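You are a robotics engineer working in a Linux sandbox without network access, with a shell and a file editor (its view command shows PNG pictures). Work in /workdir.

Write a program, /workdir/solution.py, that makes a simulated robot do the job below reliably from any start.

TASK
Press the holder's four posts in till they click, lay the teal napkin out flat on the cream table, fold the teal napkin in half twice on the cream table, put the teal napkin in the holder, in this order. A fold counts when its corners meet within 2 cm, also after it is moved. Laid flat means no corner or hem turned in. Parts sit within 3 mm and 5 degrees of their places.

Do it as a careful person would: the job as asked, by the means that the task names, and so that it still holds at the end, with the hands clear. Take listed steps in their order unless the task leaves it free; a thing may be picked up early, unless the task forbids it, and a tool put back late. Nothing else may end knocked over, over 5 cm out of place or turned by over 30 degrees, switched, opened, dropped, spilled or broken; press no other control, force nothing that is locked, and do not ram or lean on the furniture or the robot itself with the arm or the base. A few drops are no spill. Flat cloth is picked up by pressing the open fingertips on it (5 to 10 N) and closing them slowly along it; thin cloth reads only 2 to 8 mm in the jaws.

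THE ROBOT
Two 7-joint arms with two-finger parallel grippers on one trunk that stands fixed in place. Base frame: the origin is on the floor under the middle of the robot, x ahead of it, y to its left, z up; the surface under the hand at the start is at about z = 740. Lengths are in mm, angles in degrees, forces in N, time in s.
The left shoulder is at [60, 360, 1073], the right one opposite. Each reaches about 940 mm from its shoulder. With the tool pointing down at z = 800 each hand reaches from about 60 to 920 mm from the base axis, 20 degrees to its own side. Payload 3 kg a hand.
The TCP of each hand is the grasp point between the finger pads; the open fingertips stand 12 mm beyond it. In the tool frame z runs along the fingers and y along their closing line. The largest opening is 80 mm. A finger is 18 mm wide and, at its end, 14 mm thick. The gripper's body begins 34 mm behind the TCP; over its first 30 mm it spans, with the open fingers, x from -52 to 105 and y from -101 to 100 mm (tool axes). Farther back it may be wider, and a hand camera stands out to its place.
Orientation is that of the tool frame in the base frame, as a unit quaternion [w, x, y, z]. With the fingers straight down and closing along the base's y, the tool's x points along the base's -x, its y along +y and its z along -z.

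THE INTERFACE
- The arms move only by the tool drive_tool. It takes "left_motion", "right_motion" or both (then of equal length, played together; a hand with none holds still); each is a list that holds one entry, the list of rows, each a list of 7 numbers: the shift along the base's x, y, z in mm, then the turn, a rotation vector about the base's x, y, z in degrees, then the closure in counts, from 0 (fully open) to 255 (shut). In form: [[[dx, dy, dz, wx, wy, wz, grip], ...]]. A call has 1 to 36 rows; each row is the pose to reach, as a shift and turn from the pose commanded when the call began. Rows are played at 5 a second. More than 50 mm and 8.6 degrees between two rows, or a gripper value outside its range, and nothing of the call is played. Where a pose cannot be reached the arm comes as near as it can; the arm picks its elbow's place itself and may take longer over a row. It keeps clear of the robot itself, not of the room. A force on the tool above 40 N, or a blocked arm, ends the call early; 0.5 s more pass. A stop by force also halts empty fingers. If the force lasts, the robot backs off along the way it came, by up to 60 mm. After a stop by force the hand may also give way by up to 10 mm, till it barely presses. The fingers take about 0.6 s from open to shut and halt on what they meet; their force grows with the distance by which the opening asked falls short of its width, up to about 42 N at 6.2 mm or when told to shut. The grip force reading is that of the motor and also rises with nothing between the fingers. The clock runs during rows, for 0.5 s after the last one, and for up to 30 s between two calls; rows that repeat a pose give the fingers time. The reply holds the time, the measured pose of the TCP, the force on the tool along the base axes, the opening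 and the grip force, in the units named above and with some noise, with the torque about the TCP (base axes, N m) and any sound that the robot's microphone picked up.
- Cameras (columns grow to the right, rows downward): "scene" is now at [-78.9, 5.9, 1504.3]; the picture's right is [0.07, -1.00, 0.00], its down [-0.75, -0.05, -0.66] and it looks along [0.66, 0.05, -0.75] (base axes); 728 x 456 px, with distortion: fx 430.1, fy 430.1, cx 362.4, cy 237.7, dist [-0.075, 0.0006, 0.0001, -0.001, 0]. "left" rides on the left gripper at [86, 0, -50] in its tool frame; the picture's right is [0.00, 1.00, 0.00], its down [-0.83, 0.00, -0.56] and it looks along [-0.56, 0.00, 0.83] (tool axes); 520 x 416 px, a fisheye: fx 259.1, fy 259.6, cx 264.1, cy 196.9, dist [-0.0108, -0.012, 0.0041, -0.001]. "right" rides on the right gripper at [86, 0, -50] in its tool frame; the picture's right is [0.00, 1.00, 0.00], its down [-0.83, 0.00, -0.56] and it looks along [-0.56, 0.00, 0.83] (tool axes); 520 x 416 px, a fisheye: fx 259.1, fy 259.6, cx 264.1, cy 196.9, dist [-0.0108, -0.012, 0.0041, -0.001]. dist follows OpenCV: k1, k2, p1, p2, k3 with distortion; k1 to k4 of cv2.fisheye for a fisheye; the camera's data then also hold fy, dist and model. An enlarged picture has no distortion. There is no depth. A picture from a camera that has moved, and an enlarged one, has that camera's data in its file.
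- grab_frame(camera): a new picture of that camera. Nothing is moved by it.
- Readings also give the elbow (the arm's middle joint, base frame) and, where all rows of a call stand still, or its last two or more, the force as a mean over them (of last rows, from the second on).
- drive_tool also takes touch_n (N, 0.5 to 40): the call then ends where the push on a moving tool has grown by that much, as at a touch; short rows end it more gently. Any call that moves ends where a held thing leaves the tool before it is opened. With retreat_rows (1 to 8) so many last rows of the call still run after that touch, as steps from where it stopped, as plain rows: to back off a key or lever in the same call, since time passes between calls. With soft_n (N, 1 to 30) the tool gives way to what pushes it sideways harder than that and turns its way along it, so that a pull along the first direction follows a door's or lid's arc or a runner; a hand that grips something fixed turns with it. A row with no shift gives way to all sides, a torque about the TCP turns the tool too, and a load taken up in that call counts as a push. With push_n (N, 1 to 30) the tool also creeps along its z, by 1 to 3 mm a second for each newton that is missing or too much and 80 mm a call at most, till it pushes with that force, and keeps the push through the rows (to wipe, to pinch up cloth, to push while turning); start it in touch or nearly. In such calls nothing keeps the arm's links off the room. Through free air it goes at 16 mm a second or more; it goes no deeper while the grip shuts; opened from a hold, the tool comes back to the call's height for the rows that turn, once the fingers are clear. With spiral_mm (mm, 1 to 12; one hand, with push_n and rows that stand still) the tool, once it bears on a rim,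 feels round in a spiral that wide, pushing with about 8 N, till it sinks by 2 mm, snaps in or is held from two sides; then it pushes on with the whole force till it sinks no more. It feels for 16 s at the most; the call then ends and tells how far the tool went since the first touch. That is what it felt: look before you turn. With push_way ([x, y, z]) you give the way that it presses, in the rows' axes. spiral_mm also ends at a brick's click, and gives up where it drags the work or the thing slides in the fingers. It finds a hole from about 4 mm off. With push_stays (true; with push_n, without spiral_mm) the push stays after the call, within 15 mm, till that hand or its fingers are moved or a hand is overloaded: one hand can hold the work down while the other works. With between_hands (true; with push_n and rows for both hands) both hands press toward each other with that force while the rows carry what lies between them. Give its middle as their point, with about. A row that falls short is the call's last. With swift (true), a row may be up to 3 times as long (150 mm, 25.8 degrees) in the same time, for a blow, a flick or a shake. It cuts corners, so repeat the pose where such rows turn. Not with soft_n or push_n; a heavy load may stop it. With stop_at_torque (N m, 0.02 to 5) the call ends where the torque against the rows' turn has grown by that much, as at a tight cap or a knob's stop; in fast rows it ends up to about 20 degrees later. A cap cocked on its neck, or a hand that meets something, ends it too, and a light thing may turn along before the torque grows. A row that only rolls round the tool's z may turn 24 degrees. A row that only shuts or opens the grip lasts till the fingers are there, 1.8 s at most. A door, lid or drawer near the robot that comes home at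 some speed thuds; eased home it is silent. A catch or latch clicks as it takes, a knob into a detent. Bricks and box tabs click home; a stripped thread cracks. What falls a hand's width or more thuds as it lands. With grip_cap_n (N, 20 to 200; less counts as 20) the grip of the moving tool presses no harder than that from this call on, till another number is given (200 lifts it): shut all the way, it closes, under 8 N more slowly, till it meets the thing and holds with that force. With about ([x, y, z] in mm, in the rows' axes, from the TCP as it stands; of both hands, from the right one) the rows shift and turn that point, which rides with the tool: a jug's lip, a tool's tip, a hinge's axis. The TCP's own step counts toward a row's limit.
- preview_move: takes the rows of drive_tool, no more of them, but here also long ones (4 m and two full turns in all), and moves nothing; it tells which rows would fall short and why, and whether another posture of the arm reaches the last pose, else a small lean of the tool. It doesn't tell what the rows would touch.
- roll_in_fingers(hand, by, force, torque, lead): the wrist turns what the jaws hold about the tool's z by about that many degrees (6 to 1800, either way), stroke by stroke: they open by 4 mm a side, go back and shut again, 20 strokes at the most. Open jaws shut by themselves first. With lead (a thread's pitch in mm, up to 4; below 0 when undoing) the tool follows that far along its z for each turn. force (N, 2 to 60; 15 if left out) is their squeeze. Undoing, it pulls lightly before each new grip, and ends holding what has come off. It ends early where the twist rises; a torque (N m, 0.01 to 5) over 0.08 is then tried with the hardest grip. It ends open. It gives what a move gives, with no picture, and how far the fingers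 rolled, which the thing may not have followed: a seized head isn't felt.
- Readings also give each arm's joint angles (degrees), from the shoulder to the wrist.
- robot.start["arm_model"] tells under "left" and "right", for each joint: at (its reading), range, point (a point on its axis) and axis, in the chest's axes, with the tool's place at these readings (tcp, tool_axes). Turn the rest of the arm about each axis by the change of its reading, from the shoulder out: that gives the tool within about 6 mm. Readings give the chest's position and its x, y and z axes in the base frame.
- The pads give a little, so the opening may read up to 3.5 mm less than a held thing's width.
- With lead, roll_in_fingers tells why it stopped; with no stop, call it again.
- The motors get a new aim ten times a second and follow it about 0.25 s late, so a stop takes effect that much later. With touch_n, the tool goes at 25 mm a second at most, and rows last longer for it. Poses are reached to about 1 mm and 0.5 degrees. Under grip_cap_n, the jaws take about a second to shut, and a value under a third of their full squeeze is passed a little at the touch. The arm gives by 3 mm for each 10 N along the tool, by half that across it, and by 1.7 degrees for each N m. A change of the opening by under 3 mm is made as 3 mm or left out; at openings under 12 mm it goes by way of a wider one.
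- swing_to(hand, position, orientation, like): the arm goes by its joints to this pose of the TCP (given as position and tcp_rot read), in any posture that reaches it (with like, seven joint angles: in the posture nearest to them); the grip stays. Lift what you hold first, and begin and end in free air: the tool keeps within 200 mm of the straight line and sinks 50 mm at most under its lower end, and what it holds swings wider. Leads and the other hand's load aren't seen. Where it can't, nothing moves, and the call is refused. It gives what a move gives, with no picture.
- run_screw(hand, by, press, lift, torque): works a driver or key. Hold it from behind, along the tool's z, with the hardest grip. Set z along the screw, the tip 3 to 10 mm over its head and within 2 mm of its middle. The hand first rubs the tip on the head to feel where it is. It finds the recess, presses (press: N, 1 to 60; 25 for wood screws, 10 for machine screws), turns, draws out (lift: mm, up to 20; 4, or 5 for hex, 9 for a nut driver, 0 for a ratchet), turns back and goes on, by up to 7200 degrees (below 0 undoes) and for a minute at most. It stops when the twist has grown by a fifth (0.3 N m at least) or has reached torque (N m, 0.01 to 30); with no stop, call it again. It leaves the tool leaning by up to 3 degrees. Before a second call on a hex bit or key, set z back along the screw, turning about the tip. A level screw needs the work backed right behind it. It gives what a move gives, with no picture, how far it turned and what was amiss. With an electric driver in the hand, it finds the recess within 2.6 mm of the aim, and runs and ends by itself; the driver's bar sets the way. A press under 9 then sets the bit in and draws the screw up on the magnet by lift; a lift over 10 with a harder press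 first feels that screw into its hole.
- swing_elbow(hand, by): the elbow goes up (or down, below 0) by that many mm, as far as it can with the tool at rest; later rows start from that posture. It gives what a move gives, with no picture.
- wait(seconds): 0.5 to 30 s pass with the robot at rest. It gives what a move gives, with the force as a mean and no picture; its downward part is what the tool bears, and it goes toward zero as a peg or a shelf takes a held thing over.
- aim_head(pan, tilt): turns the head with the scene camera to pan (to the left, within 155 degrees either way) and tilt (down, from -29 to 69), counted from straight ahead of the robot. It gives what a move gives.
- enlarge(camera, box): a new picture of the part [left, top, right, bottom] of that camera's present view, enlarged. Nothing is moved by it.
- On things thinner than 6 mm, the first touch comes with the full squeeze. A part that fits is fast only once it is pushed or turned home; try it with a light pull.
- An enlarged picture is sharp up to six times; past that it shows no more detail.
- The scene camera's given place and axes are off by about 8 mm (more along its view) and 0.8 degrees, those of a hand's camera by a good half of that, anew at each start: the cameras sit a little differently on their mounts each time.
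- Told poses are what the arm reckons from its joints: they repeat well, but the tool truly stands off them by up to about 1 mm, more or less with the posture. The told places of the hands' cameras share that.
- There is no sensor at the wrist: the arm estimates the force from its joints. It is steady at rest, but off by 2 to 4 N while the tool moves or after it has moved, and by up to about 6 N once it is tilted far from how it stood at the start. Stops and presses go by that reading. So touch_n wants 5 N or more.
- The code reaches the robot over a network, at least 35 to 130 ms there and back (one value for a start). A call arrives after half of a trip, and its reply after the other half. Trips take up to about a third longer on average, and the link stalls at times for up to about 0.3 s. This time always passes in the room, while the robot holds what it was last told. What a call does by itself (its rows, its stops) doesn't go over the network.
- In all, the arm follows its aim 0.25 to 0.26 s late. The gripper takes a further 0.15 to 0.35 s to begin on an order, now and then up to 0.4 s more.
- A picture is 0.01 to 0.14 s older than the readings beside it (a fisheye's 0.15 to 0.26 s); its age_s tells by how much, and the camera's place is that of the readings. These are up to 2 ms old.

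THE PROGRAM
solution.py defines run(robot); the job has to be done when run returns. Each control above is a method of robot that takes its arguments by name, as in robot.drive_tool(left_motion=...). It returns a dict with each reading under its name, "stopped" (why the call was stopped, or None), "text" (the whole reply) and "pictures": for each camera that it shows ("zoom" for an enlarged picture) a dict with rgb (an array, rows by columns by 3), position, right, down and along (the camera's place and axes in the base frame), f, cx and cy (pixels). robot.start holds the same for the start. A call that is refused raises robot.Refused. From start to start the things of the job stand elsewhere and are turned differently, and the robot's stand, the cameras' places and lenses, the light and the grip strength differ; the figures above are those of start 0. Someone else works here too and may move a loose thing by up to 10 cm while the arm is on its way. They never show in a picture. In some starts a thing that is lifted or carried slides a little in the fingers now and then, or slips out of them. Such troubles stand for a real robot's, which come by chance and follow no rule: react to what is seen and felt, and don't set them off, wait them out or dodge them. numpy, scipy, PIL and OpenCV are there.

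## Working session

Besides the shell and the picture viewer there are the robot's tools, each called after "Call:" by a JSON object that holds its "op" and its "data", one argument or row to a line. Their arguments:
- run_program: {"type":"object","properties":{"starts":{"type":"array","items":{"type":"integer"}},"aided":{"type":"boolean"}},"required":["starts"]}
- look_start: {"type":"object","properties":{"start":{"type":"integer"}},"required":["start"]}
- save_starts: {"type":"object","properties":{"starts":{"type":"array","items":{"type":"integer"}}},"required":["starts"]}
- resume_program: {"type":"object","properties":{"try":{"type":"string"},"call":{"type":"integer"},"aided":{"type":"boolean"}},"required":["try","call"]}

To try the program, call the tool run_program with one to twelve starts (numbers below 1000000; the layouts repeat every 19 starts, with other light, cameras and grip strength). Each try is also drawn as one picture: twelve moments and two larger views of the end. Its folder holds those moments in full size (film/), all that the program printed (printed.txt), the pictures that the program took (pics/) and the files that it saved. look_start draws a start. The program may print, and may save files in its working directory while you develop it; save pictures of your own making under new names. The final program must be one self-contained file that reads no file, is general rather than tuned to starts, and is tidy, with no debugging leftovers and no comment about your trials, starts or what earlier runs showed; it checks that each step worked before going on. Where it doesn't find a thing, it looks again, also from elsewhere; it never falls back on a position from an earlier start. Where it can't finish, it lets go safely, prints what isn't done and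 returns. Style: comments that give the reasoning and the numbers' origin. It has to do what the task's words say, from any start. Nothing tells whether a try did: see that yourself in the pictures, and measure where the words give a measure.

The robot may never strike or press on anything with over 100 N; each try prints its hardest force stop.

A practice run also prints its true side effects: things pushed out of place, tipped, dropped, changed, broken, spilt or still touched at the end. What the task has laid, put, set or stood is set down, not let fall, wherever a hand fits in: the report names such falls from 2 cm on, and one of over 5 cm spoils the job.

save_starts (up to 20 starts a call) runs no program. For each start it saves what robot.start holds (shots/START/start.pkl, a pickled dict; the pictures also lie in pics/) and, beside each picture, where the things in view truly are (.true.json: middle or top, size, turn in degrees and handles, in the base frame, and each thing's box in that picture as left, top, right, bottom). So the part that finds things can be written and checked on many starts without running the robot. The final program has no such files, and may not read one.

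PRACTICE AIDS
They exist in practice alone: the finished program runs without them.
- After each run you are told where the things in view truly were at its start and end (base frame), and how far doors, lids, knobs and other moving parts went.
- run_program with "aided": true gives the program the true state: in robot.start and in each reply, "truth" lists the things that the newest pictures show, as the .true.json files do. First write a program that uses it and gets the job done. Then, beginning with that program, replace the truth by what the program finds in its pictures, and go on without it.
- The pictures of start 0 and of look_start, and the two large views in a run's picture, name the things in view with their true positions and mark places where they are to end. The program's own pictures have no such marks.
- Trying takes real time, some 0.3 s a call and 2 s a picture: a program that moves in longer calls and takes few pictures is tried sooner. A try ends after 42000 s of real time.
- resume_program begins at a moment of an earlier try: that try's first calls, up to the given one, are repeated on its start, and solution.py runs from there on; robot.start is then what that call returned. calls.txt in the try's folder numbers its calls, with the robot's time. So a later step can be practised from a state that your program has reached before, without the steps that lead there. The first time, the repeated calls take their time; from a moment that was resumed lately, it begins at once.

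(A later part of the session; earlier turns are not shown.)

Call:
{"op": "run_program", "data": {
  "starts": [72,73,74,75,76,77,78,79,80,81,82,83],
  "aided": true
}}

```text
start 72: the program ran to its end; ended at 1020 s after 657 calls; force stops 0; side effects: none; picture: runs/151_start72/film.png
truly, at the start (base frame, mm): napkin holder middle [468.0, -175.0, 749.0], turned -46.0 degrees; beech post middle [492.0, 334.0, 778.0], turned -92.0 degrees; beech post middle [542.0, 333.0, 778.0], turned -92.0 degrees; beech post middle [592.0, 331.0, 778.0], turned -92.0 degrees; beech post middle [641.0, 330.0, 778.0], turned -92.0 degrees; teal napkin middle [533.0, 186.0, 760.0], its own corners [[474.0, 135.0, 746.0], [595.0, 81.0, 748.0], [514.0, 290.0, 769.0], [414.0, 277.0, 741.0]], 23% lying open; cream table top [570.0, 20.0, 740.0], turned -90.0 degrees; holder top [468.0, -175.0, 758.0], turned -46.0 degrees; drilled block middle [567.0, 332.0, 749.0], turned -92.0 degrees
truly, at the end (base frame, mm): napkin holder middle [472.0, -173.0, 749.0], turned -44.0 degrees; beech post middle [560.0, -257.0, 779.0], turned -139.0 degrees; beech post middle [384.0, -88.0, 779.0], turned 137.0 degrees; beech post middle [556.0, -85.0, 779.0], turned -123.0 degrees; beech post middle [387.0, -261.0, 779.0], turned 105.0 degrees; teal napkin middle [459.0, -184.0, 762.0], its own corners [[450.0, -67.0, 761.0], [471.0, -52.0, 760.0], [473.0, -47.0, 759.0], [451.0, -75.0, 758.0]], 27% lying open; cream table top [570.0, 20.0, 740.0], turned -90.0 degrees; holder top [472.0, -173.0, 758.0], turned -44.0 degrees; drink can ring pull middle [503.0, -623.0, 1024.0], turned to -0.0 degrees (shut 0.0, open 100.0); drink can middle [498.0, -620.0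, 968.0], turned -120.0 degrees
truly, parts that move: drink can ring pull turns from 0 (shut) to 100 (open) degrees: -0 at the start, -0 to -0 on the way, -0 at the end

start 73: the program ran to its end; ended at 1403 s after 871 calls; force stops 2, the hardest at 67 N; side effects: nh napkin is still touched; picture: runs/151_start73/film.png
truly, at the start (base frame, mm): napkin holder middle [546.0, -122.0, 749.0], turned -94.0 degrees; beech post middle [317.0, 365.0, 778.0], turned -98.0 degrees; beech post middle [366.0, 359.0, 778.0], turned -98.0 degrees; beech post middle [416.0, 352.0, 778.0], turned -98.0 degrees; beech post middle [466.0, 345.0, 778.0], turned -98.0 degrees; teal napkin middle [467.0, 211.0, 762.0], its own corners [[387.0, 223.0, 741.0], [462.0, 109.0, 742.0], [444.0, 225.0, 805.0], [435.0, 329.0, 744.0]], 18% lying open; cream table top [570.0, 20.0, 740.0], turned -90.0 degrees; holder top [546.0, -122.0, 758.0], turned -94.0 degrees; drilled block middle [391.0, 355.0, 749.0], turned -98.0 degrees
truly, at the end (base frame, mm): napkin holder middle [760.0, -328.0, 749.0], turned -85.0 degrees; beech post middle [750.0, -207.0, 779.0], turned -119.0 degrees; beech post middle [770.0, -450.0, 779.0], turned 138.0 degrees; teal napkin middle [341.0, 118.0, 735.0], its own corners [[220.0, -70.0, 678.0], [219.0, 250.0, 718.0], [517.0, 303.0, 742.0], [526.0, -59.0, 741.0]], 82% lying open; cream table top [570.0, 20.0, 740.0], turned -90.0 degrees; holder top [760.0, -328.0, 758.0], turned -85.0 degrees; drilled block middle [391.0, 353.0, 749.0], turned -99.0 degrees
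truly, parts that move: drink can ring pull turns from 0 (shut) to 100 (open) degrees: -0 at the start, -0 to -0 on the way, -0 at the end

start 74: the program ran to its end; ended at 1009 s after 644 calls; force stops 0; side effects: none; picture: runs/151_start74/film.png
truly, at the start (base frame, mm): napkin holder middle [789.0, -148.0, 749.0], turned -139.0 degrees; beech post middle [635.0, 333.0, 778.0], turned -59.0 degrees; beech post middle [678.0, 359.0, 778.0], turned -59.0 degrees; beech post middle [720.0, 385.0, 778.0], turned -59.0 degrees; beech post middle [763.0, 410.0, 778.0], turned -59.0 degrees; teal napkin middle [638.0, 153.0, 761.0], its own corners [[578.0, 132.0, 741.0], [674.0, 39.0, 742.0], [628.0, 227.0, 783.0], [602.0, 302.0, 741.0]], 20% lying open; cream table top [770.0, 20.0, 740.0], turned -90.0 degrees; holder top [789.0, -148.0, 758.0], turned -139.0 degrees; drilled block middle [699.0, 372.0, 749.0], turned -59.0 degrees
truly, at the end (base frame, mm): napkin holder middle [790.0, -145.0, 749.0], turned -138.0 degrees; beech post middle [881.0, -64.0, 779.0], turned 133.0 degrees; beech post middle [871.0, -236.0, 779.0], turned 120.0 degrees; beech post middle [709.0, -54.0, 779.0], turned -114.0 degrees; beech post middle [698.0, -226.0, 779.0], turned 99.0 degrees; teal napkin middle [803.0, -153.0, 764.0], its own corners [[666.0, -135.0, 759.0], [706.0, -188.0, 759.0], [687.0, -153.0, 762.0], [667.0, -145.0, 759.0]], 27% lying open; cream table top [770.0, 20.0, 740.0], turned -90.0 degrees; holder top [790.0, -145.0, 758.0], turned -138.0 degrees
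truly, parts that move: drink can ring pull turns from 0 (shut) to 100 (open) degrees: -0 at the start, -0 to -0 on the way, -0 at the end

start 75: the program ran to its end; ended at 1400 s after 815 calls; force stops 0; side effects: nh napkin is still touched; picture: runs/151_start75/film.png
truly, at the start (base frame, mm): napkin holder middle [729.0, -229.0, 749.0], turned 179.0 degrees; beech post middle [601.0, 374.0, 778.0], turned -81.0 degrees; beech post middle [651.0, 381.0, 778.0], turned -81.0 degrees; beech post middle [700.0, 389.0, 778.0], turned -81.0 degrees; beech post middle [750.0, 396.0, 778.0], turned -81.0 degrees; teal napkin middle [659.0, 143.0, 759.0], its own corners [[580.0, 145.0, 752.0], [627.0, 26.0, 741.0], [686.0, 212.0, 778.0], [682.0, 274.0, 741.0]], 21% lying open; cream table top [770.0, 20.0, 740.0], turned -90.0 degrees; holder top [729.0, -229.0, 758.0], turned 179.0 degrees; drilled block middle [675.0, 385.0, 749.0], turned -81.0 degrees
truly, at the end (base frame, mm): napkin holder middle [753.0, -325.0, 749.0], turned -175.0 degrees; beech post middle [874.0, -314.0, 779.0], turned 132.0 degrees; beech post middle [742.0, -203.0, 779.0], turned -105.0 degrees; beech post middle [631.0, -335.0, 779.0], turned -119.0 degrees; beech post middle [764.0, -446.0, 779.0], turned 116.0 degrees; teal napkin middle [620.0, 113.0, 953.0], its own corners [[597.0, -55.0, 1104.0], [615.0, -54.0, 776.0], [607.0, 303.0, 774.0], [597.0, 258.0, 1096.0]], 10% lying open; cream table top [770.0, 20.0, 740.0], turned -90.0 degrees; holder top [753.0, -325.0, 758.0], turned -175.0 degrees; drilled block middle [675.0, 385.0, 749.0], turned -81.0 degrees
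truly, parts that move: drink can ring pull turns from 0 (shut) to 100 (open) degrees: -0 at the start, -0 to -0 on the way, -0 at the end

start 76: the program ran to its end; ended at 895 s after 574 calls; force stops 2, the hardest at 54 N; side effects: none; picture: runs/151_start76/film.png
truly, at the start (base frame, mm): napkin holder middle [604.0, -82.0, 749.0], turned -96.0 degrees; beech post middle [518.0, 465.0, 778.0], turned -97.0 degrees; beech post middle [568.0, 459.0, 778.0], turned -97.0 degrees; beech post middle [617.0, 452.0, 778.0], turned -97.0 degrees; beech post middle [667.0, 446.0, 778.0], turned -97.0 degrees; teal napkin middle [692.0, 213.0, 761.0], its own corners [[635.0, 243.0, 756.0], [653.0, 93.0, 747.0], [706.0, 264.0, 787.0], [718.0, 358.0, 741.0]], 20% lying open; cream table top [720.0, 70.0, 740.0], turned -90.0 degrees; holder top [604.0, -82.0, 758.0], turned -96.0 degrees; drilled block middle [592.0, 456.0, 749.0], turned -97.0 degrees
truly, at the end (base frame, mm): napkin holder middle [605.0, -88.0, 749.0], turned -99.0 degrees; beech post middle [585.0, -208.0, 779.0], turned -144.0 degrees; beech post middle [725.0, -107.0, 779.0], turned -131.0 degrees; beech post middle [484.0, -68.0, 779.0], turned -147.0 degrees; beech post middle [624.0, 33.0, 779.0], turned -120.0 degrees; teal napkin middle [607.0, -97.0, 762.0], its own corners [[542.0, -1.0, 762.0], [525.0, -12.0, 760.0], [531.0, 13.0, 759.0], [535.0, -2.0, 759.0]], 26% lying open; cream table top [720.0, 70.0, 740.0], turned -90.0 degrees; holder top [605.0, -88.0, 758.0], turned -99.0 degrees; drink can ring pull middle [653.0, -573.0, 1024.0], turned to -0.0 degrees (shut 0.0, open 100.0); drink can middle [648.0, -570.0, 968.0], turned -120.0 degrees
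truly, parts that move: drink can ring pull turns from 0 (shut) to 100 (open) degrees: -0 at the start, -0 to -0 on the way, -0 at the end

start 77: the program ran to its end; ended at 913 s after 590 calls; force stops 0; side effects: none; picture: runs/151_start77/film.png
truly, at the start (base frame, mm): napkin holder middle [653.0, -169.0, 749.0], turned 137.0 degrees; beech post middle [431.0, 416.0, 778.0], turned -102.0 degrees; beech post middle [480.0, 405.0, 778.0], turned -102.0 degrees; beech post middle [529.0, 394.0, 778.0], turned -102.0 degrees; beech post middle [578.0, 384.0, 778.0], turned -102.0 degrees; teal napkin middle [605.0, 169.0, 763.0], its own corners [[535.0, 127.0, 744.0], [669.0, 75.0, 741.0], [593.0, 183.0, 806.0], [507.0, 269.0, 741.0]], 19% lying open; cream table top [670.0, 20.0, 740.0], turned -90.0 degrees; holder top [653.0, -169.0, 758.0], turned 137.0 degrees; drilled block middle [505.0, 400.0, 749.0], turned -102.0 degrees
truly, at the end (base frame, mm): napkin holder middle [660.0, -175.0, 749.0], turned 141.0 degrees; beech post middle [583.0, -270.0, 779.0], turned -149.0 degrees; beech post middle [737.0, -80.0, 779.0], turned -118.0 degrees; beech post middle [755.0, -252.0, 779.0], turned -126.0 degrees; beech post middle [566.0, -98.0, 779.0], turned -127.0 degrees; teal napkin middle [664.0, -182.0, 762.0], its own corners [[670.0, -58.0, 759.0], [638.0, -68.0, 762.0], [655.0, -55.0, 761.0], [667.0, -50.0, 759.0]], 26% lying open; cream table top [670.0, 20.0, 740.0], turned -90.0 degrees; holder top [660.0, -175.0, 758.0], turned 141.0 degrees; drink can ring pull middle [603.0, -623.0, 1024.0], turned to -0.0 degrees (shut 0.0, open 100.0); drink can middle [598.0, -620.0, 968.0], turned -120.0 degrees
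truly, parts that move: drink can ring pull turns from 0 (shut) to 100 (open) degrees: -0 at the start, -0 to -0 on the way, -0 at the end

start 78: the program ran to its end; ended at 1405 s after 883 calls; force stops 5, the hardest at 58 N; side effects: nh napkin is still touched; picture: runs/151_start78/film.png
truly, at the start (base frame, mm): napkin holder middle [452.0, -186.0, 749.0], turned 17.0 degrees; beech post middle [478.0, 430.0, 778.0], turned -78.0 degrees; beech post middle [527.0, 440.0, 778.0], turned -78.0 degrees; beech post middle [576.0, 450.0, 778.0], turned -78.0 degrees; beech post middle [625.0, 460.0, 778.0], turned -78.0 degrees; teal napkin middle [497.0, 251.0, 762.0], its own corners [[417.0, 235.0, 749.0], [541.0, 154.0, 741.0], [486.0, 258.0, 794.0], [415.0, 355.0, 741.0]], 19% lying open; cream table top [570.0, 70.0, 740.0], turned -90.0 degrees; holder top [452.0, -186.0, 758.0], turned 17.0 degrees; drilled block middle [551.0, 445.0, 749.0], turned -78.0 degrees
truly, at the end (base frame, mm): napkin holder middle [744.0, -291.0, 749.0], turned -4.0 degrees; beech post middle [753.0, -169.0, 779.0], turned -173.0 degrees; beech post middle [623.0, -282.0, 779.0], turned -165.0 degrees; teal napkin middle [597.0, 143.0, 741.0], its own corners [[410.0, -41.0, 741.0], [438.0, 293.0, 741.0], [782.0, 332.0, 743.0], [778.0, -42.0, 741.0]], 98% lying open; cream table top [570.0, 70.0, 740.0], turned -90.0 degrees; drilled block middle [551.0, 448.0, 749.0], turned -79.0 degrees
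truly, parts that move: drink can ring pull turns from 0 (shut) to 100 (open) degrees: -0 at the start, -0 to -0 on the way, -0 at the end

start 79: the program ran to its end; ended at 1402 s after 776 calls; force stops 4, the hardest at 64 N; side effects: none; picture: runs/151_start79/film.png
truly, at the start (base frame, mm): napkin holder middle [489.0, -147.0, 749.0], turned 110.0 degrees; beech post middle [389.0, 413.0, 778.0], turned -105.0 degrees; beech post middle [437.0, 400.0, 778.0], turned -105.0 degrees; beech post middle [486.0, 388.0, 778.0], turned -105.0 degrees; beech post middle [534.0, 375.0, 778.0], turned -105.0 degrees; teal napkin middle [570.0, 210.0, 763.0], its own corners [[502.0, 184.0, 741.0], [620.0, 111.0, 742.0], [523.0, 213.0, 777.0], [482.0, 322.0, 741.0]], 18% lying open; cream table top [620.0, 70.0, 740.0], turned -90.0 degrees; holder top [489.0, -147.0, 758.0], turned 110.0 degrees; drilled block middle [462.0, 394.0, 749.0], turned -105.0 degrees
truly, at the end (base frame, mm): napkin holder middle [750.0, -297.0, 749.0], turned 83.0 degrees; beech post middle [736.0, -418.0, 779.0], turned -166.0 degrees; beech post middle [764.0, -176.0, 779.0], turned -163.0 degrees; beech post middle [629.0, -283.0, 779.0], turned -177.0 degrees; beech post middle [871.0, -311.0, 779.0], turned -157.0 degrees; teal napkin middle [668.0, 164.0, 745.0], its own corners [[461.0, 35.0, 741.0], [813.0, -16.0, 756.0], [789.0, 248.0, 745.0], [534.0, 232.0, 741.0]], 68% lying open; cream table top [620.0, 70.0, 740.0], turned -90.0 degrees; holder top [750.0, -297.0, 758.0], turned 83.0 degrees; drilled block middle [459.0, 385.0, 749.0], turned -105.0 degrees
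truly, parts that move: drink can ring pull turns from 0 (shut) to 100 (open) degrees: -0 at the start, -0 to -0 on the way, -0 at the end

start 80: the program ran to its end; ended at 1206 s after 734 calls; force stops 0; side effects: none; picture: runs/151_start80/film.png
truly, at the start (base frame, mm): napkin holder middle [570.0, -197.0, 749.0], turned -166.0 degrees; beech post middle [466.0, 343.0, 778.0], turned -87.0 degrees; beech post middle [516.0, 346.0, 778.0], turned -87.0 degrees; beech post middle [566.0, 348.0, 778.0], turned -87.0 degrees; beech post middle [615.0, 351.0, 778.0], turned -87.0 degrees; teal napkin middle [587.0, 187.0, 760.0], its own corners [[524.0, 158.0, 748.0], [614.0, 77.0, 743.0], [570.0, 203.0, 796.0], [542.0, 314.0, 743.0]], 19% lying open; cream table top [670.0, 20.0, 740.0], turned -90.0 degrees; holder top [570.0, -197.0, 758.0], turned -166.0 degrees; drilled block middle [541.0, 347.0, 749.0], turned -87.0 degrees
truly, at the end (base frame, mm): napkin holder middle [574.0, -194.0, 749.0], turned -168.0 degrees; beech post middle [693.0, -168.0, 779.0], turned -135.0 degrees; beech post middle [600.0, -313.0, 779.0], turned -147.0 degrees; beech post middle [548.0, -75.0, 779.0], turned -134.0 degrees; beech post middle [455.0, -220.0, 779.0], turned -147.0 degrees; teal napkin middle [575.0, -197.0, 763.0], its own corners [[464.0, -121.0, 759.0], [472.0, -139.0, 769.0], [479.0, -132.0, 759.0], [472.0, -123.0, 759.0]], 25% lying open; cream table top [670.0, 20.0, 740.0], turned -90.0 degrees; holder top [574.0, -194.0, 758.0], turned -168.0 degrees; drink can ring pull middle [603.0, -623.0, 1024.0], turned to -0.0 degrees (shut 0.0, open 100.0); drink can middle [598.0, -620.0, 968.0], turned -120.0 degrees
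truly, parts that move: drink can ring pull turns from 0 (shut) to 100 (open) degrees: -0 at the start, -0 to -0 on the way, -0 at the end

start 81: the program ran to its end; ended at 1400 s after 753 calls; force stops 0; side effects: nh napkin is still touched; picture: runs/151_start81/film.png
truly, at the start (base frame, mm): napkin holder middle [602.0, -278.0, 749.0], turned 7.0 degrees; beech post middle [330.0, 329.0, 778.0], turned -54.0 degrees; beech post middle [370.0, 358.0, 778.0], turned -54.0 degrees; beech post middle [411.0, 387.0, 778.0], turned -54.0 degrees; beech post middle [452.0, 416.0, 778.0], turned -54.0 degrees; teal napkin middle [506.0, 132.0, 764.0], its own corners [[424.0, 162.0, 741.0], [468.0, 17.0, 742.0], [467.0, 158.0, 798.0], [530.0, 254.0, 741.0]], 18% lying open; cream table top [620.0, 20.0, 740.0], turned -90.0 degrees; holder top [602.0, -278.0, 758.0], turned 7.0 degrees; drilled block middle [391.0, 373.0, 749.0], turned -54.0 degrees
truly, at the end (base frame, mm): napkin holder middle [742.0, -334.0, 749.0], turned -5.0 degrees; beech post middle [863.0, -344.0, 779.0], turned -155.0 degrees; beech post middle [752.0, -212.0, 779.0], turned -178.0 degrees; teal napkin middle [385.0, 58.0, 733.0], its own corners [[259.0, 253.0, 675.0], [565.0, 231.0, 745.0], [555.0, -137.0, 741.0], [278.0, -92.0, 683.0]], 80% lying open; cream table top [620.0, 20.0, 740.0], turned -90.0 degrees; holder top [742.0, -334.0, 758.0], turned -5.0 degrees; drilled block middle [391.0, 373.0, 749.0], turned -54.0 degrees
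truly, parts that move: drink can ring pull turns from 0 (shut) to 100 (open) degrees: -0 at the start, -0 to -0 on the way, -0 at the end

start 82: the program ran to its end; ended at 1403 s after 826 calls; force stops 0; side effects: nh napkin is still touched; picture: runs/151_start82/film.png
truly, at the start (base frame, mm): napkin holder middle [557.0, -118.0, 749.0], turned -16.0 degrees; beech post middle [491.0, 439.0, 778.0], turned -82.0 degrees; beech post middle [540.0, 446.0, 778.0], turned -82.0 degrees; beech post middle [590.0, 453.0, 778.0], turned -82.0 degrees; beech post middle [639.0, 460.0, 778.0], turned -82.0 degrees; teal napkin middle [541.0, 256.0, 763.0], its own corners [[476.0, 239.0, 741.0], [591.0, 160.0, 742.0], [516.0, 258.0, 796.0], [446.0, 345.0, 741.0]], 18% lying open; cream table top [670.0, 70.0, 740.0], turned -90.0 degrees; holder top [557.0, -118.0, 758.0], turned -16.0 degrees; drilled block middle [565.0, 449.0, 749.0], turned -82.0 degrees
truly, at the end (base frame, mm): napkin holder middle [752.0, -270.0, 749.0], turned 6.0 degrees; beech post middle [873.0, -257.0, 779.0], turned -105.0 degrees; beech post middle [631.0, -283.0, 779.0], turned -116.0 degrees; beech post middle [739.0, -149.0, 779.0], turned -94.0 degrees; teal napkin middle [494.0, 222.0, 751.0], its own corners [[544.0, 88.0, 741.0], [452.0, 242.0, 741.0], [600.0, 300.0, 741.0], [580.0, 94.0, 741.0]], 28% lying open; cream table top [670.0, 70.0, 740.0], turned -90.0 degrees; holder top [752.0, -270.0, 758.0], turned 6.0 degrees; drilled block middle [564.0, 453.0, 749.0], turned -82.0 degrees
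truly, parts that move: drink can ring pull turns from 0 (shut) to 100 (open) degrees: -0 at the start, -0 to -0 on the way, -0 at the end

start 83: the program ran to its end; ended at 136 s after 94 calls; force stops 0; side effects: none; picture: runs/151_start83/film.png
truly, at the start (base frame, mm): napkin holder middle [490.0, -12.0, 749.0], turned 87.0 degrees; beech post middle [468.0, 519.0, 778.0], turned -102.0 degrees; beech post middle [517.0, 509.0, 778.0], turned -102.0 degrees; beech post middle [566.0, 498.0, 778.0], turned -102.0 degrees; beech post middle [615.0, 488.0, 778.0], turned -102.0 degrees; teal napkin middle [484.0, 291.0, 764.0], its own corners [[411.0, 277.0, 741.0], [541.0, 198.0, 746.0], [450.0, 296.0, 812.0], [419.0, 423.0, 741.0]], 18% lying open; cream table top [570.0, 120.0, 740.0], turned -90.0 degrees; holder top [490.0, -12.0, 758.0], turned 87.0 degrees; drilled block middle [541.0, 503.0, 749.0], turned -102.0 degrees
truly, at the end (base frame, mm): napkin holder middle [490.0, -12.0, 749.0], turned 87.0 degrees; beech post middle [468.0, 519.0, 778.0], turned -102.0 degrees; beech post middle [517.0, 509.0, 778.0], turned -102.0 degrees; beech post middle [560.0, -366.0, 747.0], turned -64.0 degrees; beech post middle [611.0, -18.0, 779.0], turned -126.0 degrees; teal napkin middle [484.0, 291.0, 764.0], its own corners [[411.0, 277.0, 741.0], [541.0, 198.0, 746.0], [450.0, 296.0, 812.0], [419.0, 423.0, 741.0]], 18% lying open; cream table top [570.0, 120.0, 740.0], turned -90.0 degrees; holder top [490.0, -12.0, 758.0], turned 87.0 degrees; drink can ring pull middle [503.0, -523.0, 1024.0], turned to -0.0 degrees (shut 0.0, open 100.0); drink can middle [498.0, -520.0, 968.0], turned -120.0 degrees
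truly, parts that move: drink can ring pull turns from 0 (shut) to 100 (open) degrees: -0 at the start, -0 to -0 on the way, -0 at the end
Not done: pressing all four posts in, and the napkin's steps (a post has rolled to where no hand gets at it).
```

```bash
cd /workdir; python3 /tmp/flow.py 151 | cut -c1-330; for f in runs/151*/log.txt; do echo "== $f"; grep -E " foot|SEE fold|#fold|middle|left behind|depths|#loaded|SEE loaded| misfit" $f | sed 's/cell.*hems/hems/' | cut -c1-140; done
```

```text
72 P481 2 1 2 2+ H FLAT782 F1=19 (m19) F2=26 (m11) L=36 end=36 t 1020
73 P329 1 2 2+ H tu sc FLAT734 F1=16 (m7) F2=330 (m317) 2 H+ FLAT985 F1=20 (m11) F2=344 (m285) 2 2+ sc H tu sc t 1384
74 P426 1 H+ 2 tu sc tu sc H FLAT813 F1=23 (m17) F2=35 (m7) L=67 end=66 t 1008
75 P380 1 1 2 H+ FLAT664 F1=19 (m13) F2=247 (m119) 2 2 1 2+ 2 tu sc H sc H tu sc H t 1378
76 P216 2+ 2+ 2 H+ tu tu NOGLIDE H+ tu sc FLAT672 F1=12 (m9) F2=18 (m22) L=25 end=26 t 894
77 P279 1 2 H+ 2 H+ tu sc H FLAT693 F1=10 (m12) F2=9 (m5) L=34 end=34 t 912
78 P477 1 H 2+ 2 tu sc tu sc 2+ H tu sc H+ sc H sc t 1342
79 P241 1 2 2+ H tu sc FLAT622 EDGE? F1=370 EDGE? F1=370 F1=32 (m6) F2=172 (m89) 2+ 2 H+ 2+ 2 2+ 2 LOST 2 H 2+ 2 2+ 2 t 1397
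80 P239 1 2+ 2 2 tu sc 2+ sc H tu tu sc H FLAT988 F1=17 (m8) F2=22 (m6) L=22 end=22 t 1206
81 P356 1 1 2+ 2+ 2+ H+ 2 2+ LOST 1 2+ 2 2+ 2+ 2+ 2+ H tu sc tu sc t 1383
82 P258 1 2+ 2 H+ FLAT564 F1=16 (m20) MIDDLE? F2=377 MIDDLE? F2=377 MIDDLE? F2=377 (m389) 2+ 2 2+ H tu sc FLAT951 F1=12 (m5) F2=22 (m8) L=85 1 2 2 2 t 1374
83 end=256 t 135
== runs/151_start72/log.txt
 foot 19.0
SEE fold_first #39 [608.  70.  38.] 376 189 fill 0.937 hems 18 375 19 374 diag 373 378 z [742 741 741 743] t 835
  #fold_first max 378 [[3, -17, 1], [0, 0, 0], [375, -1, 0], [377, -20, 2]]
 misfit 19
  middle [[-184, -20], [-187, -3], [189, -4], [190, -23]]
  left behind 0.0
SEE fold_second #49 [546. 153.  88.] 192 191 fill 0.928 hems 18 9 26 6 diag 26 19 z [744 742 741 740] t 886
  #fold_second max 26 [[-5, -1, 4], [-9, 17, 2], [-6, 25, 1], [0, 0, 0]]
 misfit 11
 depths (10, np.int64(142))
  middle [[-176, -24], [-180, -7], [-177, 2], [-171, -23]]
  left behind 0.0
SEE loaded #60 [ 538. -127.   83.] 194 193 fill 0.897 hems 27 6 36 10 diag 31 31 z [761 760 759 758] t 976
  #loaded max 36 [[-7, 6, 3], [2, 31, 2], [-1, 36, 1], [0, 0, 0]]
== runs/151_start73/log.txt
 foot 19.0
SEE fold_first #43 [618.  85.  33.] 372 184 fill 0.95 hems 373 14 372 16 diag 372 373 z [742 743 741 750] t 788
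  #fold_first max 373 [[-372, -22, 1], [1, -14, 2], [0, 0, 0], [-372, -8, 9]]
 misfit 7
  middle [[-185, -23], [188, -15], [186, -1], [-185, -9]]
  left behind 0.68
SEE fold_second #49 [619.  83.  31.] 351 193 fill 0.878 hems 318 10 330 6 diag 325 323 z [744 742 741 748] t 846
  #fold_second max 330 [[-325, -5, 3], [-7, -7, 1], [0, 0, 0], [-330, -3, 7]]
 misfit 317
 foot 19.0
SEE fold_first #82 [614.  73.  36.] 371 185 fill 0.943 hems 352 21 376 13 diag 370 359 z [744 743 741 749] t 1040
  #fold_first max 376 [[-369, -10, 3], [-17, -12, 2], [0, 0, 0], [-376, 0, 8]]
 misfit 11
  middle [[-182, -11], [171, -13], [188, -1], [-188, -1]]
  left behind 0.6
SEE fold_second #88 [611.  64.  29.] 335 183 fill 0.933 hems 311 19 344 15 diag 330 325 z [743 743 741 747] t 1089
  #fold_second max 344 [[-330, 2, 2], [-19, -3, 2], [0, 0, 0], [-344, -2, 6]]
 misfit 285
== runs/151_start74/log.txt
 foot 19.0
SEE fold_first #50 [655.  89.  36.] 382 188 fill 0.939 hems 23 374 17 376 diag 369 382 z [747 742 744 741] t 867
  #fold_first max 382 [[376, 1, 6], [382, -21, 1], [8, -15, 3], [0, 0, 0]]
 misfit 17
  middle [[185, -2], [190, -23], [-183, -17], [-191, -2]]
  left behind 0.0
SEE fold_second #60 [542. 150.  -3.] 189 186 fill 0.934 hems 35 10 26 1 diag 27 34 z [741 741 744 742] t 917
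  #fold_second max 35 [[0, 0, 0], [-1, -35, 0], [4, -27, 3], [0, -1, 1]]
 misfit 7
 depths (10, np.int64(166))
  middle [[-179, 1], [-180, -34], [-174, -26], [-179, 0]]
  left behind 0.0
SEE loaded #71 [ 568. -145.  -86.] 192 189 fill 0.925 hems 67 40 22 11 diag 28 58 z [759 759 762 759] t 986
  #loaded max 67 [[0, 0, 0], [-4, -67, 0], [4, -28, 3], [-6, -9, 0]]
== runs/151_start75/log.txt
 foot 13.0
SEE fold_first #32 [640.  94.  38.] 380 179 fill 0.936 hems 375 13 370 19 diag 362 383 z [741 741 744 741] t 720
  #fold_first max 383 [[0, 0, 0], [-375, -1, 0], [-362, -1, 3], [8, -18, 0]]
 misfit 13
  middle [[185, 1], [-189, -1], [-177, -1], [193, -17]]
  left behind 0.05
SEE fold_second #42 [530. 117. -90.] 251 207 fill 0.777 hems 125 247 8 135 diag 141 242 z [712 743 742 742] t 777
  #fold_second max 247 [[0, 0, 0], [16, -120, 31], [63, 122, 30], [56, 119, 30]]
 misfit 119
== runs/151_start76/log.txt
 foot 13.0
SEE fold_first #51 [653. 134.  34.] 376 184 fill 0.951 hems 9 374 13 371 diag 369 376 z [745 741 741 743] t 729
  #fold_first max 376 [[5, -7, 4], [0, 0, 0], [374, 3, 0], [376, -9, 2]]
 misfit 9
  middle [[-184, -10], [-189, -3], [185, 0], [187, -12]]
  left behind 0.0
SEE fold_second #61 [546. 153.  -1.] 197 188 fill 0.891 hems 10 10 18 9 diag 11 14 z [745 741 741 741] t 783
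  #fold_second max 18 [[9, -1, 4], [0, 0, 0], [5, 9, 0], [12, -8, 0]]
 misfit 22
 depths (10, np.int64(166))
  middle [[-173, -9], [-182, -8], [-178, 1], [-170, -16]]
  left behind 0.0
SEE loaded #72 [ 540. -130.   -2.] 198 192 fill 0.889 hems 21 25 15 9 diag 18 14 z [762 760 759 759] t 873
  #loaded max 25 [[13, -12, 3], [-3, -25, 1], [0, 0, 0], [5, -14, 0]]
== runs/151_start77/log.txt
 foot 16.0
SEE fold_first #52 [634.  86.  38.] 374 186 fill 0.951 hems 369 10 375 9 diag 375 369 z [742 742 741 741] t 748
  #fold_first max 375 [[375, -3, 1], [6, -8, 1], [0, 0, 0], [375, 5, 0]]
 misfit 12
  middle [[186, -10], [-183, -15], [-189, -7], [186, -1]]
  left behind 0.0
SEE fold_second #62 [545. 149.  -1.] 191 185 fill 0.947 hems 4 9 2 7 diag 8 8 z [741 745 742 741] t 804
  #fold_second max 9 [[0, 0, 0], [0, -2, 4], [-8, 2, 1], [-7, 0, 0]]
 misfit 5
 depths (10, np.int64(166))
  middle [[-172, -5], [-172, -7], [-180, -3], [-179, -5]]
  left behind 0.0
SEE loaded #73 [ 544. -126.   84.] 194 189 fill 0.918 hems 34 22 13 8 diag 16 34 z [759 762 761 759] t 888
  #loaded max 34 [[0, 0, 0], [-21, -27, 3], [-15, -6, 2], [-7, 4, 0]]
== runs/151_start78/log.txt
== runs/151_start79/log.txt
 foot 13.0
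SEE fold_first #29 [578. 140.   9.] 367 363 fill 0.964 hems 370 371 370 356 diag 517 521 z [745 741 741 742] t 622
  #fold_first max 521 [[-12, 370, 4], [0, 0, 0], [-371, -1, 0], [-368, 369, 1]]
 foot 13.0
SEE fold_first #30 [578. 140.   9.] 367 363 fill 0.965 hems 370 371 370 356 diag 517 521 z [745 741 741 742] t 622
  #fold_first max 521 [[-12, 370, 4], [0, 0, 0], [-371, -1, 0], [-368, 369, 1]]
 foot 13.0
SEE fold_first #45 [643. 121.  35.] 369 177 fill 0.961 hems 376 9 347 32 diag 368 355 z [741 743 742 741] t 686
  #fold_first max 376 [[0, 0, 0], [-376, -1, 2], [-368, -6, 1], [-22, -24, 0]]
 misfit 6
  middle [[187, -2], [-188, -3], [-181, -8], [166, -25]]
  left behind 0.36
SEE fold_second #55 [526. 123. -89.] 237 215 fill 0.776 hems 111 172 8 62 diag 68 165 z [765 741 741 741] t 740
  #fold_second max 172 [[11, 108, 24], [0, 0, 0], [25, 170, 0], [28, 163, 0]]
 misfit 89
== runs/151_start80/log.txt
 foot 16.0
SEE fold_first #77 [640.  92.  36.] 375 180 fill 0.946 hems 17 372 14 374 diag 376 370 z [741 750 742 741] t 1041
  #fold_first max 376 [[0, 0, 0], [4, -14, 9], [376, -16, 1], [374, -2, 0]]
 misfit 8
  middle [[-190, 2], [-185, -12], [186, -14], [184, 0]]
  left behind 0.0
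SEE fold_second #87 [547. 155.  -2.] 191 182 fill 0.931 hems 22 15 9 6 diag 15 17 z [741 752 741 741] t 1094
  #fold_second max 22 [[0, 0, 0], [9, -17, 11], [13, -8, 0], [5, -4, 0]]
 misfit 6
 depths (10, np.int64(154))
  middle [[-182, 4], [-174, -13], [-169, -4], [-177, 0]]
  left behind 0.0
SEE loaded #98 [ 541. -125.   -6.] 188 182 fill 0.924 hems 22 13 12 8 diag 19 18 z [759 769 759 759] t 1186
  #loaded max 22 [[0, 0, 0], [3, -19, 10], [11, -15, 0], [7, -4, 0]]
== runs/151_start81/log.txt
== runs/151_start82/log.txt
 foot 19.0
SEE fold_first #33 [660. 139.  34.] 387 173 fill 0.909 hems 16 375 16 374 diag 372 377 z [742 741 741 743] t 624
  #fold_first max 377 [[3, -15, 1], [0, 0, 0], [375, -1, 0], [377, -17, 2]]
 misfit 20
  no middle None
SEE fold_second #34 [660. 139.  34.] 387 173 fill 0.907 hems 16 375 16 374 diag 372 377 z [742 741 741 743] t 624
  #fold_second max 377 [[3, -15, 1], [0, 0, 0], [375, 1, 0], [377, -16, 2]]
  no middle None
SEE fold_second #35 [659. 139.  34.] 386 173 fill 0.908 hems 16 375 16 374 diag 372 377 z [742 741 741 743] t 624
  #fold_second max 377 [[3, -15, 1], [0, 0, 0], [375, -1, 0], [377, -17, 2]]
  no middle None
SEE fold_second #36 [660. 139.  34.] 387 173 fill 0.907 hems 16 375 16 374 diag 372 377 z [742 741 741 743] t 624
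  #fold_second max 377 [[3, -15, 1], [0, 0, 0], [375, 0, 0], [377, -16, 2]]
 misfit 389
 foot 13.0
SEE fold_first #81 [647. 128.  34.] 372 178 fill 0.951 hems 13 359 9 374 diag 371 363 z [741 742 742 741] t 1008
  #fold_first max 374 [[0, 0, 0], [11, -6, 1], [371, -9, 1], [374, -1, 0]]
 misfit 5
  middle [[-189, 0], [-177, -6], [182, -9], [185, 0]]
  left behind 0.0
SEE fold_second #91 [551. 154.  -1.] 196 186 fill 0.929 hems 15 7 18 16 diag 22 13 z [741 742 741 741] t 1064
  #fold_second max 22 [[0, 0, 0], [14, -6, 1], [21, -7, 0], [5, -15, 0]]
 misfit 8
 depths (10, np.int64(142))
  middle [[-183, 7], [-169, 2], [-162, 1], [-177, -8]]
  left behind 0.0
SEE loaded #102 [ 550. -149.    2.] 204 188 fill 0.856 hems 69 29 85 13 diag 83 67 z [761 759 759 760] t 1157
  #loaded max 85 [[11, -68, 2], [0, 0, 0], [25, 14, 0], [-2, -67, 1]]
== runs/151_start83/log.txt
```

```bash
cd /workdir && for s in 72 74 76 77 80 82 73 75 79; do f=runs/151_start$s/log.txt; echo "== $s"; awk '/  ends left/{p=1} p&&/ends|middle|@held|@hang|@down|stop|pinch|short|lost/{print} /#loaded|#fold_second/{p=0}' $f | sed 's/<.*> off/off/; s/; the commanded.*//' | cut -c1-130; done
```

```text
== 72
  ends left -7.5 0.5 372 -4.0
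  ends right -11.5 2.0 372 -6.75
  middle [[-184, -20], [-187, -3], [189, -4], [190, -23]]
  pinch off [1.7 0.  0. ] [ 1.9  0.1 -0. ] F [7.1 5.8] w [2.4, 2.0] t 861.2
  @held 160 [2.4, 2.0] [[-164, -14, -28], [-169, 3, -29], [168, 11, -29], [172, -15, -28]]
  @hang 159 [2.4, 2.0] [[-15, -9, -173], [-14, 9, -179], [-14, 16, -183], [-3, -14, -184]]
  @down 160 [2.4, 2.0] [[-167, -8, -18], [-170, 11, -20], [-167, 19, -21], [-162, -6, -22]]
  ends left -6.0 7.5 192 -4.9730682373046875
  ends right -7.5 8.5 192 -5.9730682373046875
  middle [[-176, -24], [-180, -7], [-177, 2], [-171, -23]]
  pinch off [ 1.9 -0.1 -0.1] [ 1.4  0.2 -0. ] F [6.3 6. ] w [2.4, 2.0] t 952.3
  @held 132 [2.4, 2.0] [[-161, -11, -31], [-165, 8, -33], [-161, 17, -34], [-156, -9, -35]]
  @hang 132 [2.4, 2.0] [[-33, -6, -168], [-41, 18, -172], [-40, 23, -176], [-24, -15, -182]]
  @down 132 [2.4, 2.0] [[-171, -10, -22], [-163, 19, -23], [-167, 23, -24], [-163, -13, -25]]
== 74
  ends left -9.0 -3.5 372 -2.75
  ends right -7.5 2.5 372 -5.0
  middle [[185, -2], [190, -23], [-183, -17], [-191, -2]]
  pinch off [0.8 0.  0. ] [ 2.1  0.3 -0.2] F [6.8 6.9] w [2.3, 1.8] t 892.0
  @held 159 [2.3, 1.8] [[167, 14, -24], [169, -10, -29], [-160, -9, -28], [-169, 7, -30]]
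  @hang 159 [2.1, 1.8] [[10, 14, -181], [0, -21, -186], [-28, -13, -173], [-19, 16, -177]]
  @down 159 [2.1, 1.8] [[-170, 18, -21], [-173, -17, -21], [-167, -10, -18], [-170, 17, -20]]
  ends left -8.0 6.0 189 -6.4156494140625
  ends right -14.5 7.0 189 -7.4156494140625
  middle [[-179, 1], [-180, -34], [-174, -26], [-179, 0]]
  pinch off [1.1 0.1 0.1] [1.9 0.1 0.1] F [5.6 6.7] w [1.8, 2.1] t 962.0
  @held 157 [1.8, 2.1] [[-159, 8, -35], [-159, -27, -35], [-154, -18, -32], [-159, 7, -34]]
  @hang 156 [1.8, 2.1] [[-2, 12, -184], [-7, -47, -204], [-26, -9, -165], [-17, 9, -180]]
  @down 156 [1.8, 2.1] [[-170, 10, -24], [-174, -57, -24], [-167, -18, -21], [-176, 1, -24]]
== 76
  ends left -9.5 1.5 372 -5.5
  ends right -10.0 2.5 372 -6.25
  middle [[-184, -10], [-189, -3], [185, 0], [187, -12]]
  pinch off [1.8 0.4 0. ] [1.8 0.2 0. ] F [5.8 6.7] w [4.7, 2.0] t 754.0
  @held 160 [4.7, 2.0] [[-162, 2, -25], [-170, 5, -28], [167, 10, -28], [169, -3, -25]]
  @hang 160 [4.3, 2.0] [[-17, -2, -173], [-12, -2, -183], [-5, 12, -182], [-4, -7, -182]]
  @down 160 [4.7, 2.0] [[-164, 2, -17], [-174, 3, -21], [-169, 12, -21], [-162, -5, -22]]
  ends left -2.5 10.0 197 -2.46978759765625
  ends right -4.0 12.0 197 -4.0
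  middle [[-173, -9], [-182, -8], [-178, 1], [-170, -16]]
  pinch off [1.9 0.1 0.1] [1.6 0.  0. ] F [5.  6.2] w [3.1, 2.7] t 849.6
  @held 155 [3.1, 2.7] [[-150, 8, -32], [-163, 2, -34], [-159, 11, -34], [-152, -4, -36]]
  @hang 155 [3.1, 2.7] [[-22, -13, -166], [-20, -20, -182], [-18, 4, -183], [-15, -7, -182]]
  @down 156 [3.1, 2.7] [[-158, -2, -21], [-174, -16, -23], [-172, 9, -24], [-165, -6, -24]]
== 77
  ends left -2.0 0.5 372 -1.25
  ends right -3.5 -2.0 372 -0.75
  middle [[186, -10], [-183, -15], [-189, -7], [186, -1]]
  pinch off [1.4 0.1 0.1] [1.3 0.3 0. ] F [6.5 6.9] w [2.2, 1.8] t 769.9
  @held 159 [2.2, 1.8] [[167, 4, -28], [-162, -3, -28], [-168, 4, -30], [165, 11, -30]]
  @hang 159 [2.2, 1.8] [[-6, 1, -180], [-23, -2, -168], [-25, 3, -179], [-10, 7, -180]]
  @down 158 [2.4, 1.8] [[-164, 4, -21], [-164, 3, -17], [-172, 6, -20], [-171, 5, -21]]
  ends left -5.0 9.0 191 -5.0
  ends right -3.0 5.5 191 -3.0
  middle [[-172, -5], [-172, -7], [-180, -3], [-179, -5]]
  pinch off [ 1.6  0.3 -0. ] [1.2 0.2 0. ] F [6.4 7.1] w [2.8, 2.2] t 864.3
  @held 155 [2.8, 2.2] [[-156, 7, -36], [-154, 2, -33], [-162, 7, -35], [-162, 7, -36]]
  @hang 155 [2.7, 2.1] [[-25, 6, -181], [-36, -27, -172], [-42, -5, -176], [-25, 16, -177]]
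  @down 155 [2.7, 2.2] [[-151, 14, -23], [-172, -18, -20], [-168, 3, -22], [-158, 17, -23]]
== 80
  ends left -6.5 0.5 372 -3.5
  ends right -6.5 -4.0 372 -1.25
  middle [[-190, 2], [-185, -12], [186, -14], [184, 0]]
  pinch off [ 1.6 -0.1 -0.1] [ 1.6  0.3 -0. ] F [5.5 5.8] w [3.4, 1.7] t 1064.8
  @held 159 [3.4, 1.7] [[-168, 13, -29], [-161, -1, -21], [168, 2, -28], [169, 9, -29]]
  @hang 159 [3.4, 1.7] [[-20, 12, -183], [-22, -2, -171], [4, 1, -180], [5, 6, -180]]
  @down 159 [2.7, 1.9] [[-172, 17, -21], [-163, 0, -10], [-158, 10, -21], [-166, 14, -21]]
  ends left -6.5 7.0 191 -5.242584228515625
  ends right -5.5 8.5 191 -5.5
  middle [[-182, 4], [-174, -13], [-169, -4], [-177, 0]]
  pinch off [ 1.7  0.2 -0. ] [1.6 0.1 0.1] F [8.5 6.6] w [3.2, 1.7] t 1161.9
  @held 144 [3.2, 1.7] [[-163, 19, -35], [-154, 2, -24], [-151, 12, -35], [-158, 15, -35]]
  @hang 144 [3.2, 1.7] [[-27, 20, -183], [-28, 1, -172], [-6, 4, -184], [-3, 14, -181]]
  @down 145 [3.2, 1.7] [[-175, 19, -24], [-170, 0, -14], [-162, 6, -24], [-167, 16, -24]]
== 82
  ends left -4.5 -0.5 372 -2.0
  ends right -10.0 -0.5 372 -4.75
  middle [[-189, 0], [-177, -6], [182, -9], [185, 0]]
  pinch off [1.6 0.2 0.1] [2.4 0.1 0.1] F [6.7 5.8] w [2.0, 2.0] t 1034.8
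  @held 159 [2.0, 2.0] [[-167, 14, -28], [-156, 7, -27], [167, 5, -27], [171, 10, -28]]
  @hang 159 [2.0, 2.0] [[-15, 9, -184], [-22, 5, -166], [1, 1, -178], [1, -1, -188]]
  @down 159 [2.0, 2.0] [[-170, 20, -21], [-156, 14, -20], [-149, 12, -21], [-165, 6, -21]]
  ends left -3.5 11.0 196 -3.5
  ends right -14.0 17.5 196 -10.56134033203125
  middle [[-183, 7], [-169, 2], [-162, 1], [-177, -8]]
  pinch off [2.1 0.2 0.2] [ 2.6 -0.  -0.2] F [5.3 5.4] w [2.0, 2.3] t 1132.0
  @held 133 [2.0, 2.3] [[-170, 1, -36], [-157, -4, -34], [-149, -4, -36], [-163, -13, -36]]
  @hang 132 [2.0, 2.3] [[3, -85, -217], [-24, -13, -170], [-17, -20, -182], [4, -84, -215]]
  @down 131 [2.0, 2.3] [[-154, -90, -23], [-169, -28, -24], [-143, -7, -24], [-164, -90, -24]]
== 73
  ends left -7.5 -1.0 372 -3.25
  ends right -11.0 -0.5 372 -5.25
  middle [[-185, -23], [188, -15], [186, -1], [-185, -9]]
  pinch off [0.6 0.  0. ] [1.9 0.1 0.1] F [6.4 6.9] w [2.2, 1.7] t 822.3
  @held 159 [2.2, 1.7] [[-163, -1, -27], [169, 0, -27], [170, 12, -28], [-163, 6, -20]]
  ends left -7.5 2.5 371 -5.0
  ends right -8.5 1.5 371 -5.0
  middle [[-182, -11], [171, -13], [188, -1], [-188, -1]]
  pinch off [ 0.5  0.2 -0.2] [1.8 0.1 0.1] F [5.  8.1] w [2.2, 2.0] t 1068.1
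  @held 159 [2.2, 2.0] [[-160, 4, -26], [165, -5, -24], [178, 3, -28], [-167, 10, -22]]
== 75
  ends left -3.5 -5.5 372 1.0
  ends right -4.0 -1.0 372 -1.5
  middle [[185, 1], [-189, -1], [-177, -1], [193, -17]]
  pinch off [ 1.8 -0.2 -0.1] [ 1.7  0.1 -0. ] F [5.8 7.2] w [2.0, 2.0] t 748.1
  @held 158 [2.0, 2.0] [[177, 3, -29], [-173, -2, -29], [-158, 0, -27], [172, 0, -28]]
  @hang 159 [2.0, 2.0] [[22, -114, -249], [27, -219, -214], [-25, 3, -172], [-10, -5, -182]]
  @down 159 [2.0, 2.4] [[-229, -119, -48], [-212, -237, -18], [-165, 3, -20], [-172, 1, -20]]
== 79
  ends left 1.5 -8.0 369 4.75
  ends right 0.5 -8.0 369 4.25
  middle [[187, -2], [-188, -3], [-181, -8], [166, -25]]
  pinch off [ 2.2  0.3 -0. ] [ 1.   0.1 -0.1] F [8.  6.7] w [2.3, 2.3] t 710.4
  @held 160 [2.3, 2.3] [[178, 1, -30], [-184, -8, -27], [-167, -4, -29], [157, -12, -29]]
  @hang 159 [2.3, 2.3] [[-6, -48, -211], [1, -149, -211], [-24, -1, -175], [-26, -20, -174]]
  @down 160 [2.3, 2.6] [[-181, -59, 5], [-194, -165, -21], [-170, 3, -21], [-167, -3, -21]]
```

```bash
cd /workdir && python3 /tmp/v3.py 6 151_start72:49,53,54,56,57,60 151_start74:60,64,65,67,68,71 151_start76:61,65,66,68,69,72 151_start77:62,66,67,69,70,73 151_start80:87,91,92,94,95,98 151_start82:91,95,96,98,99,102
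```

```text
(no output)
```

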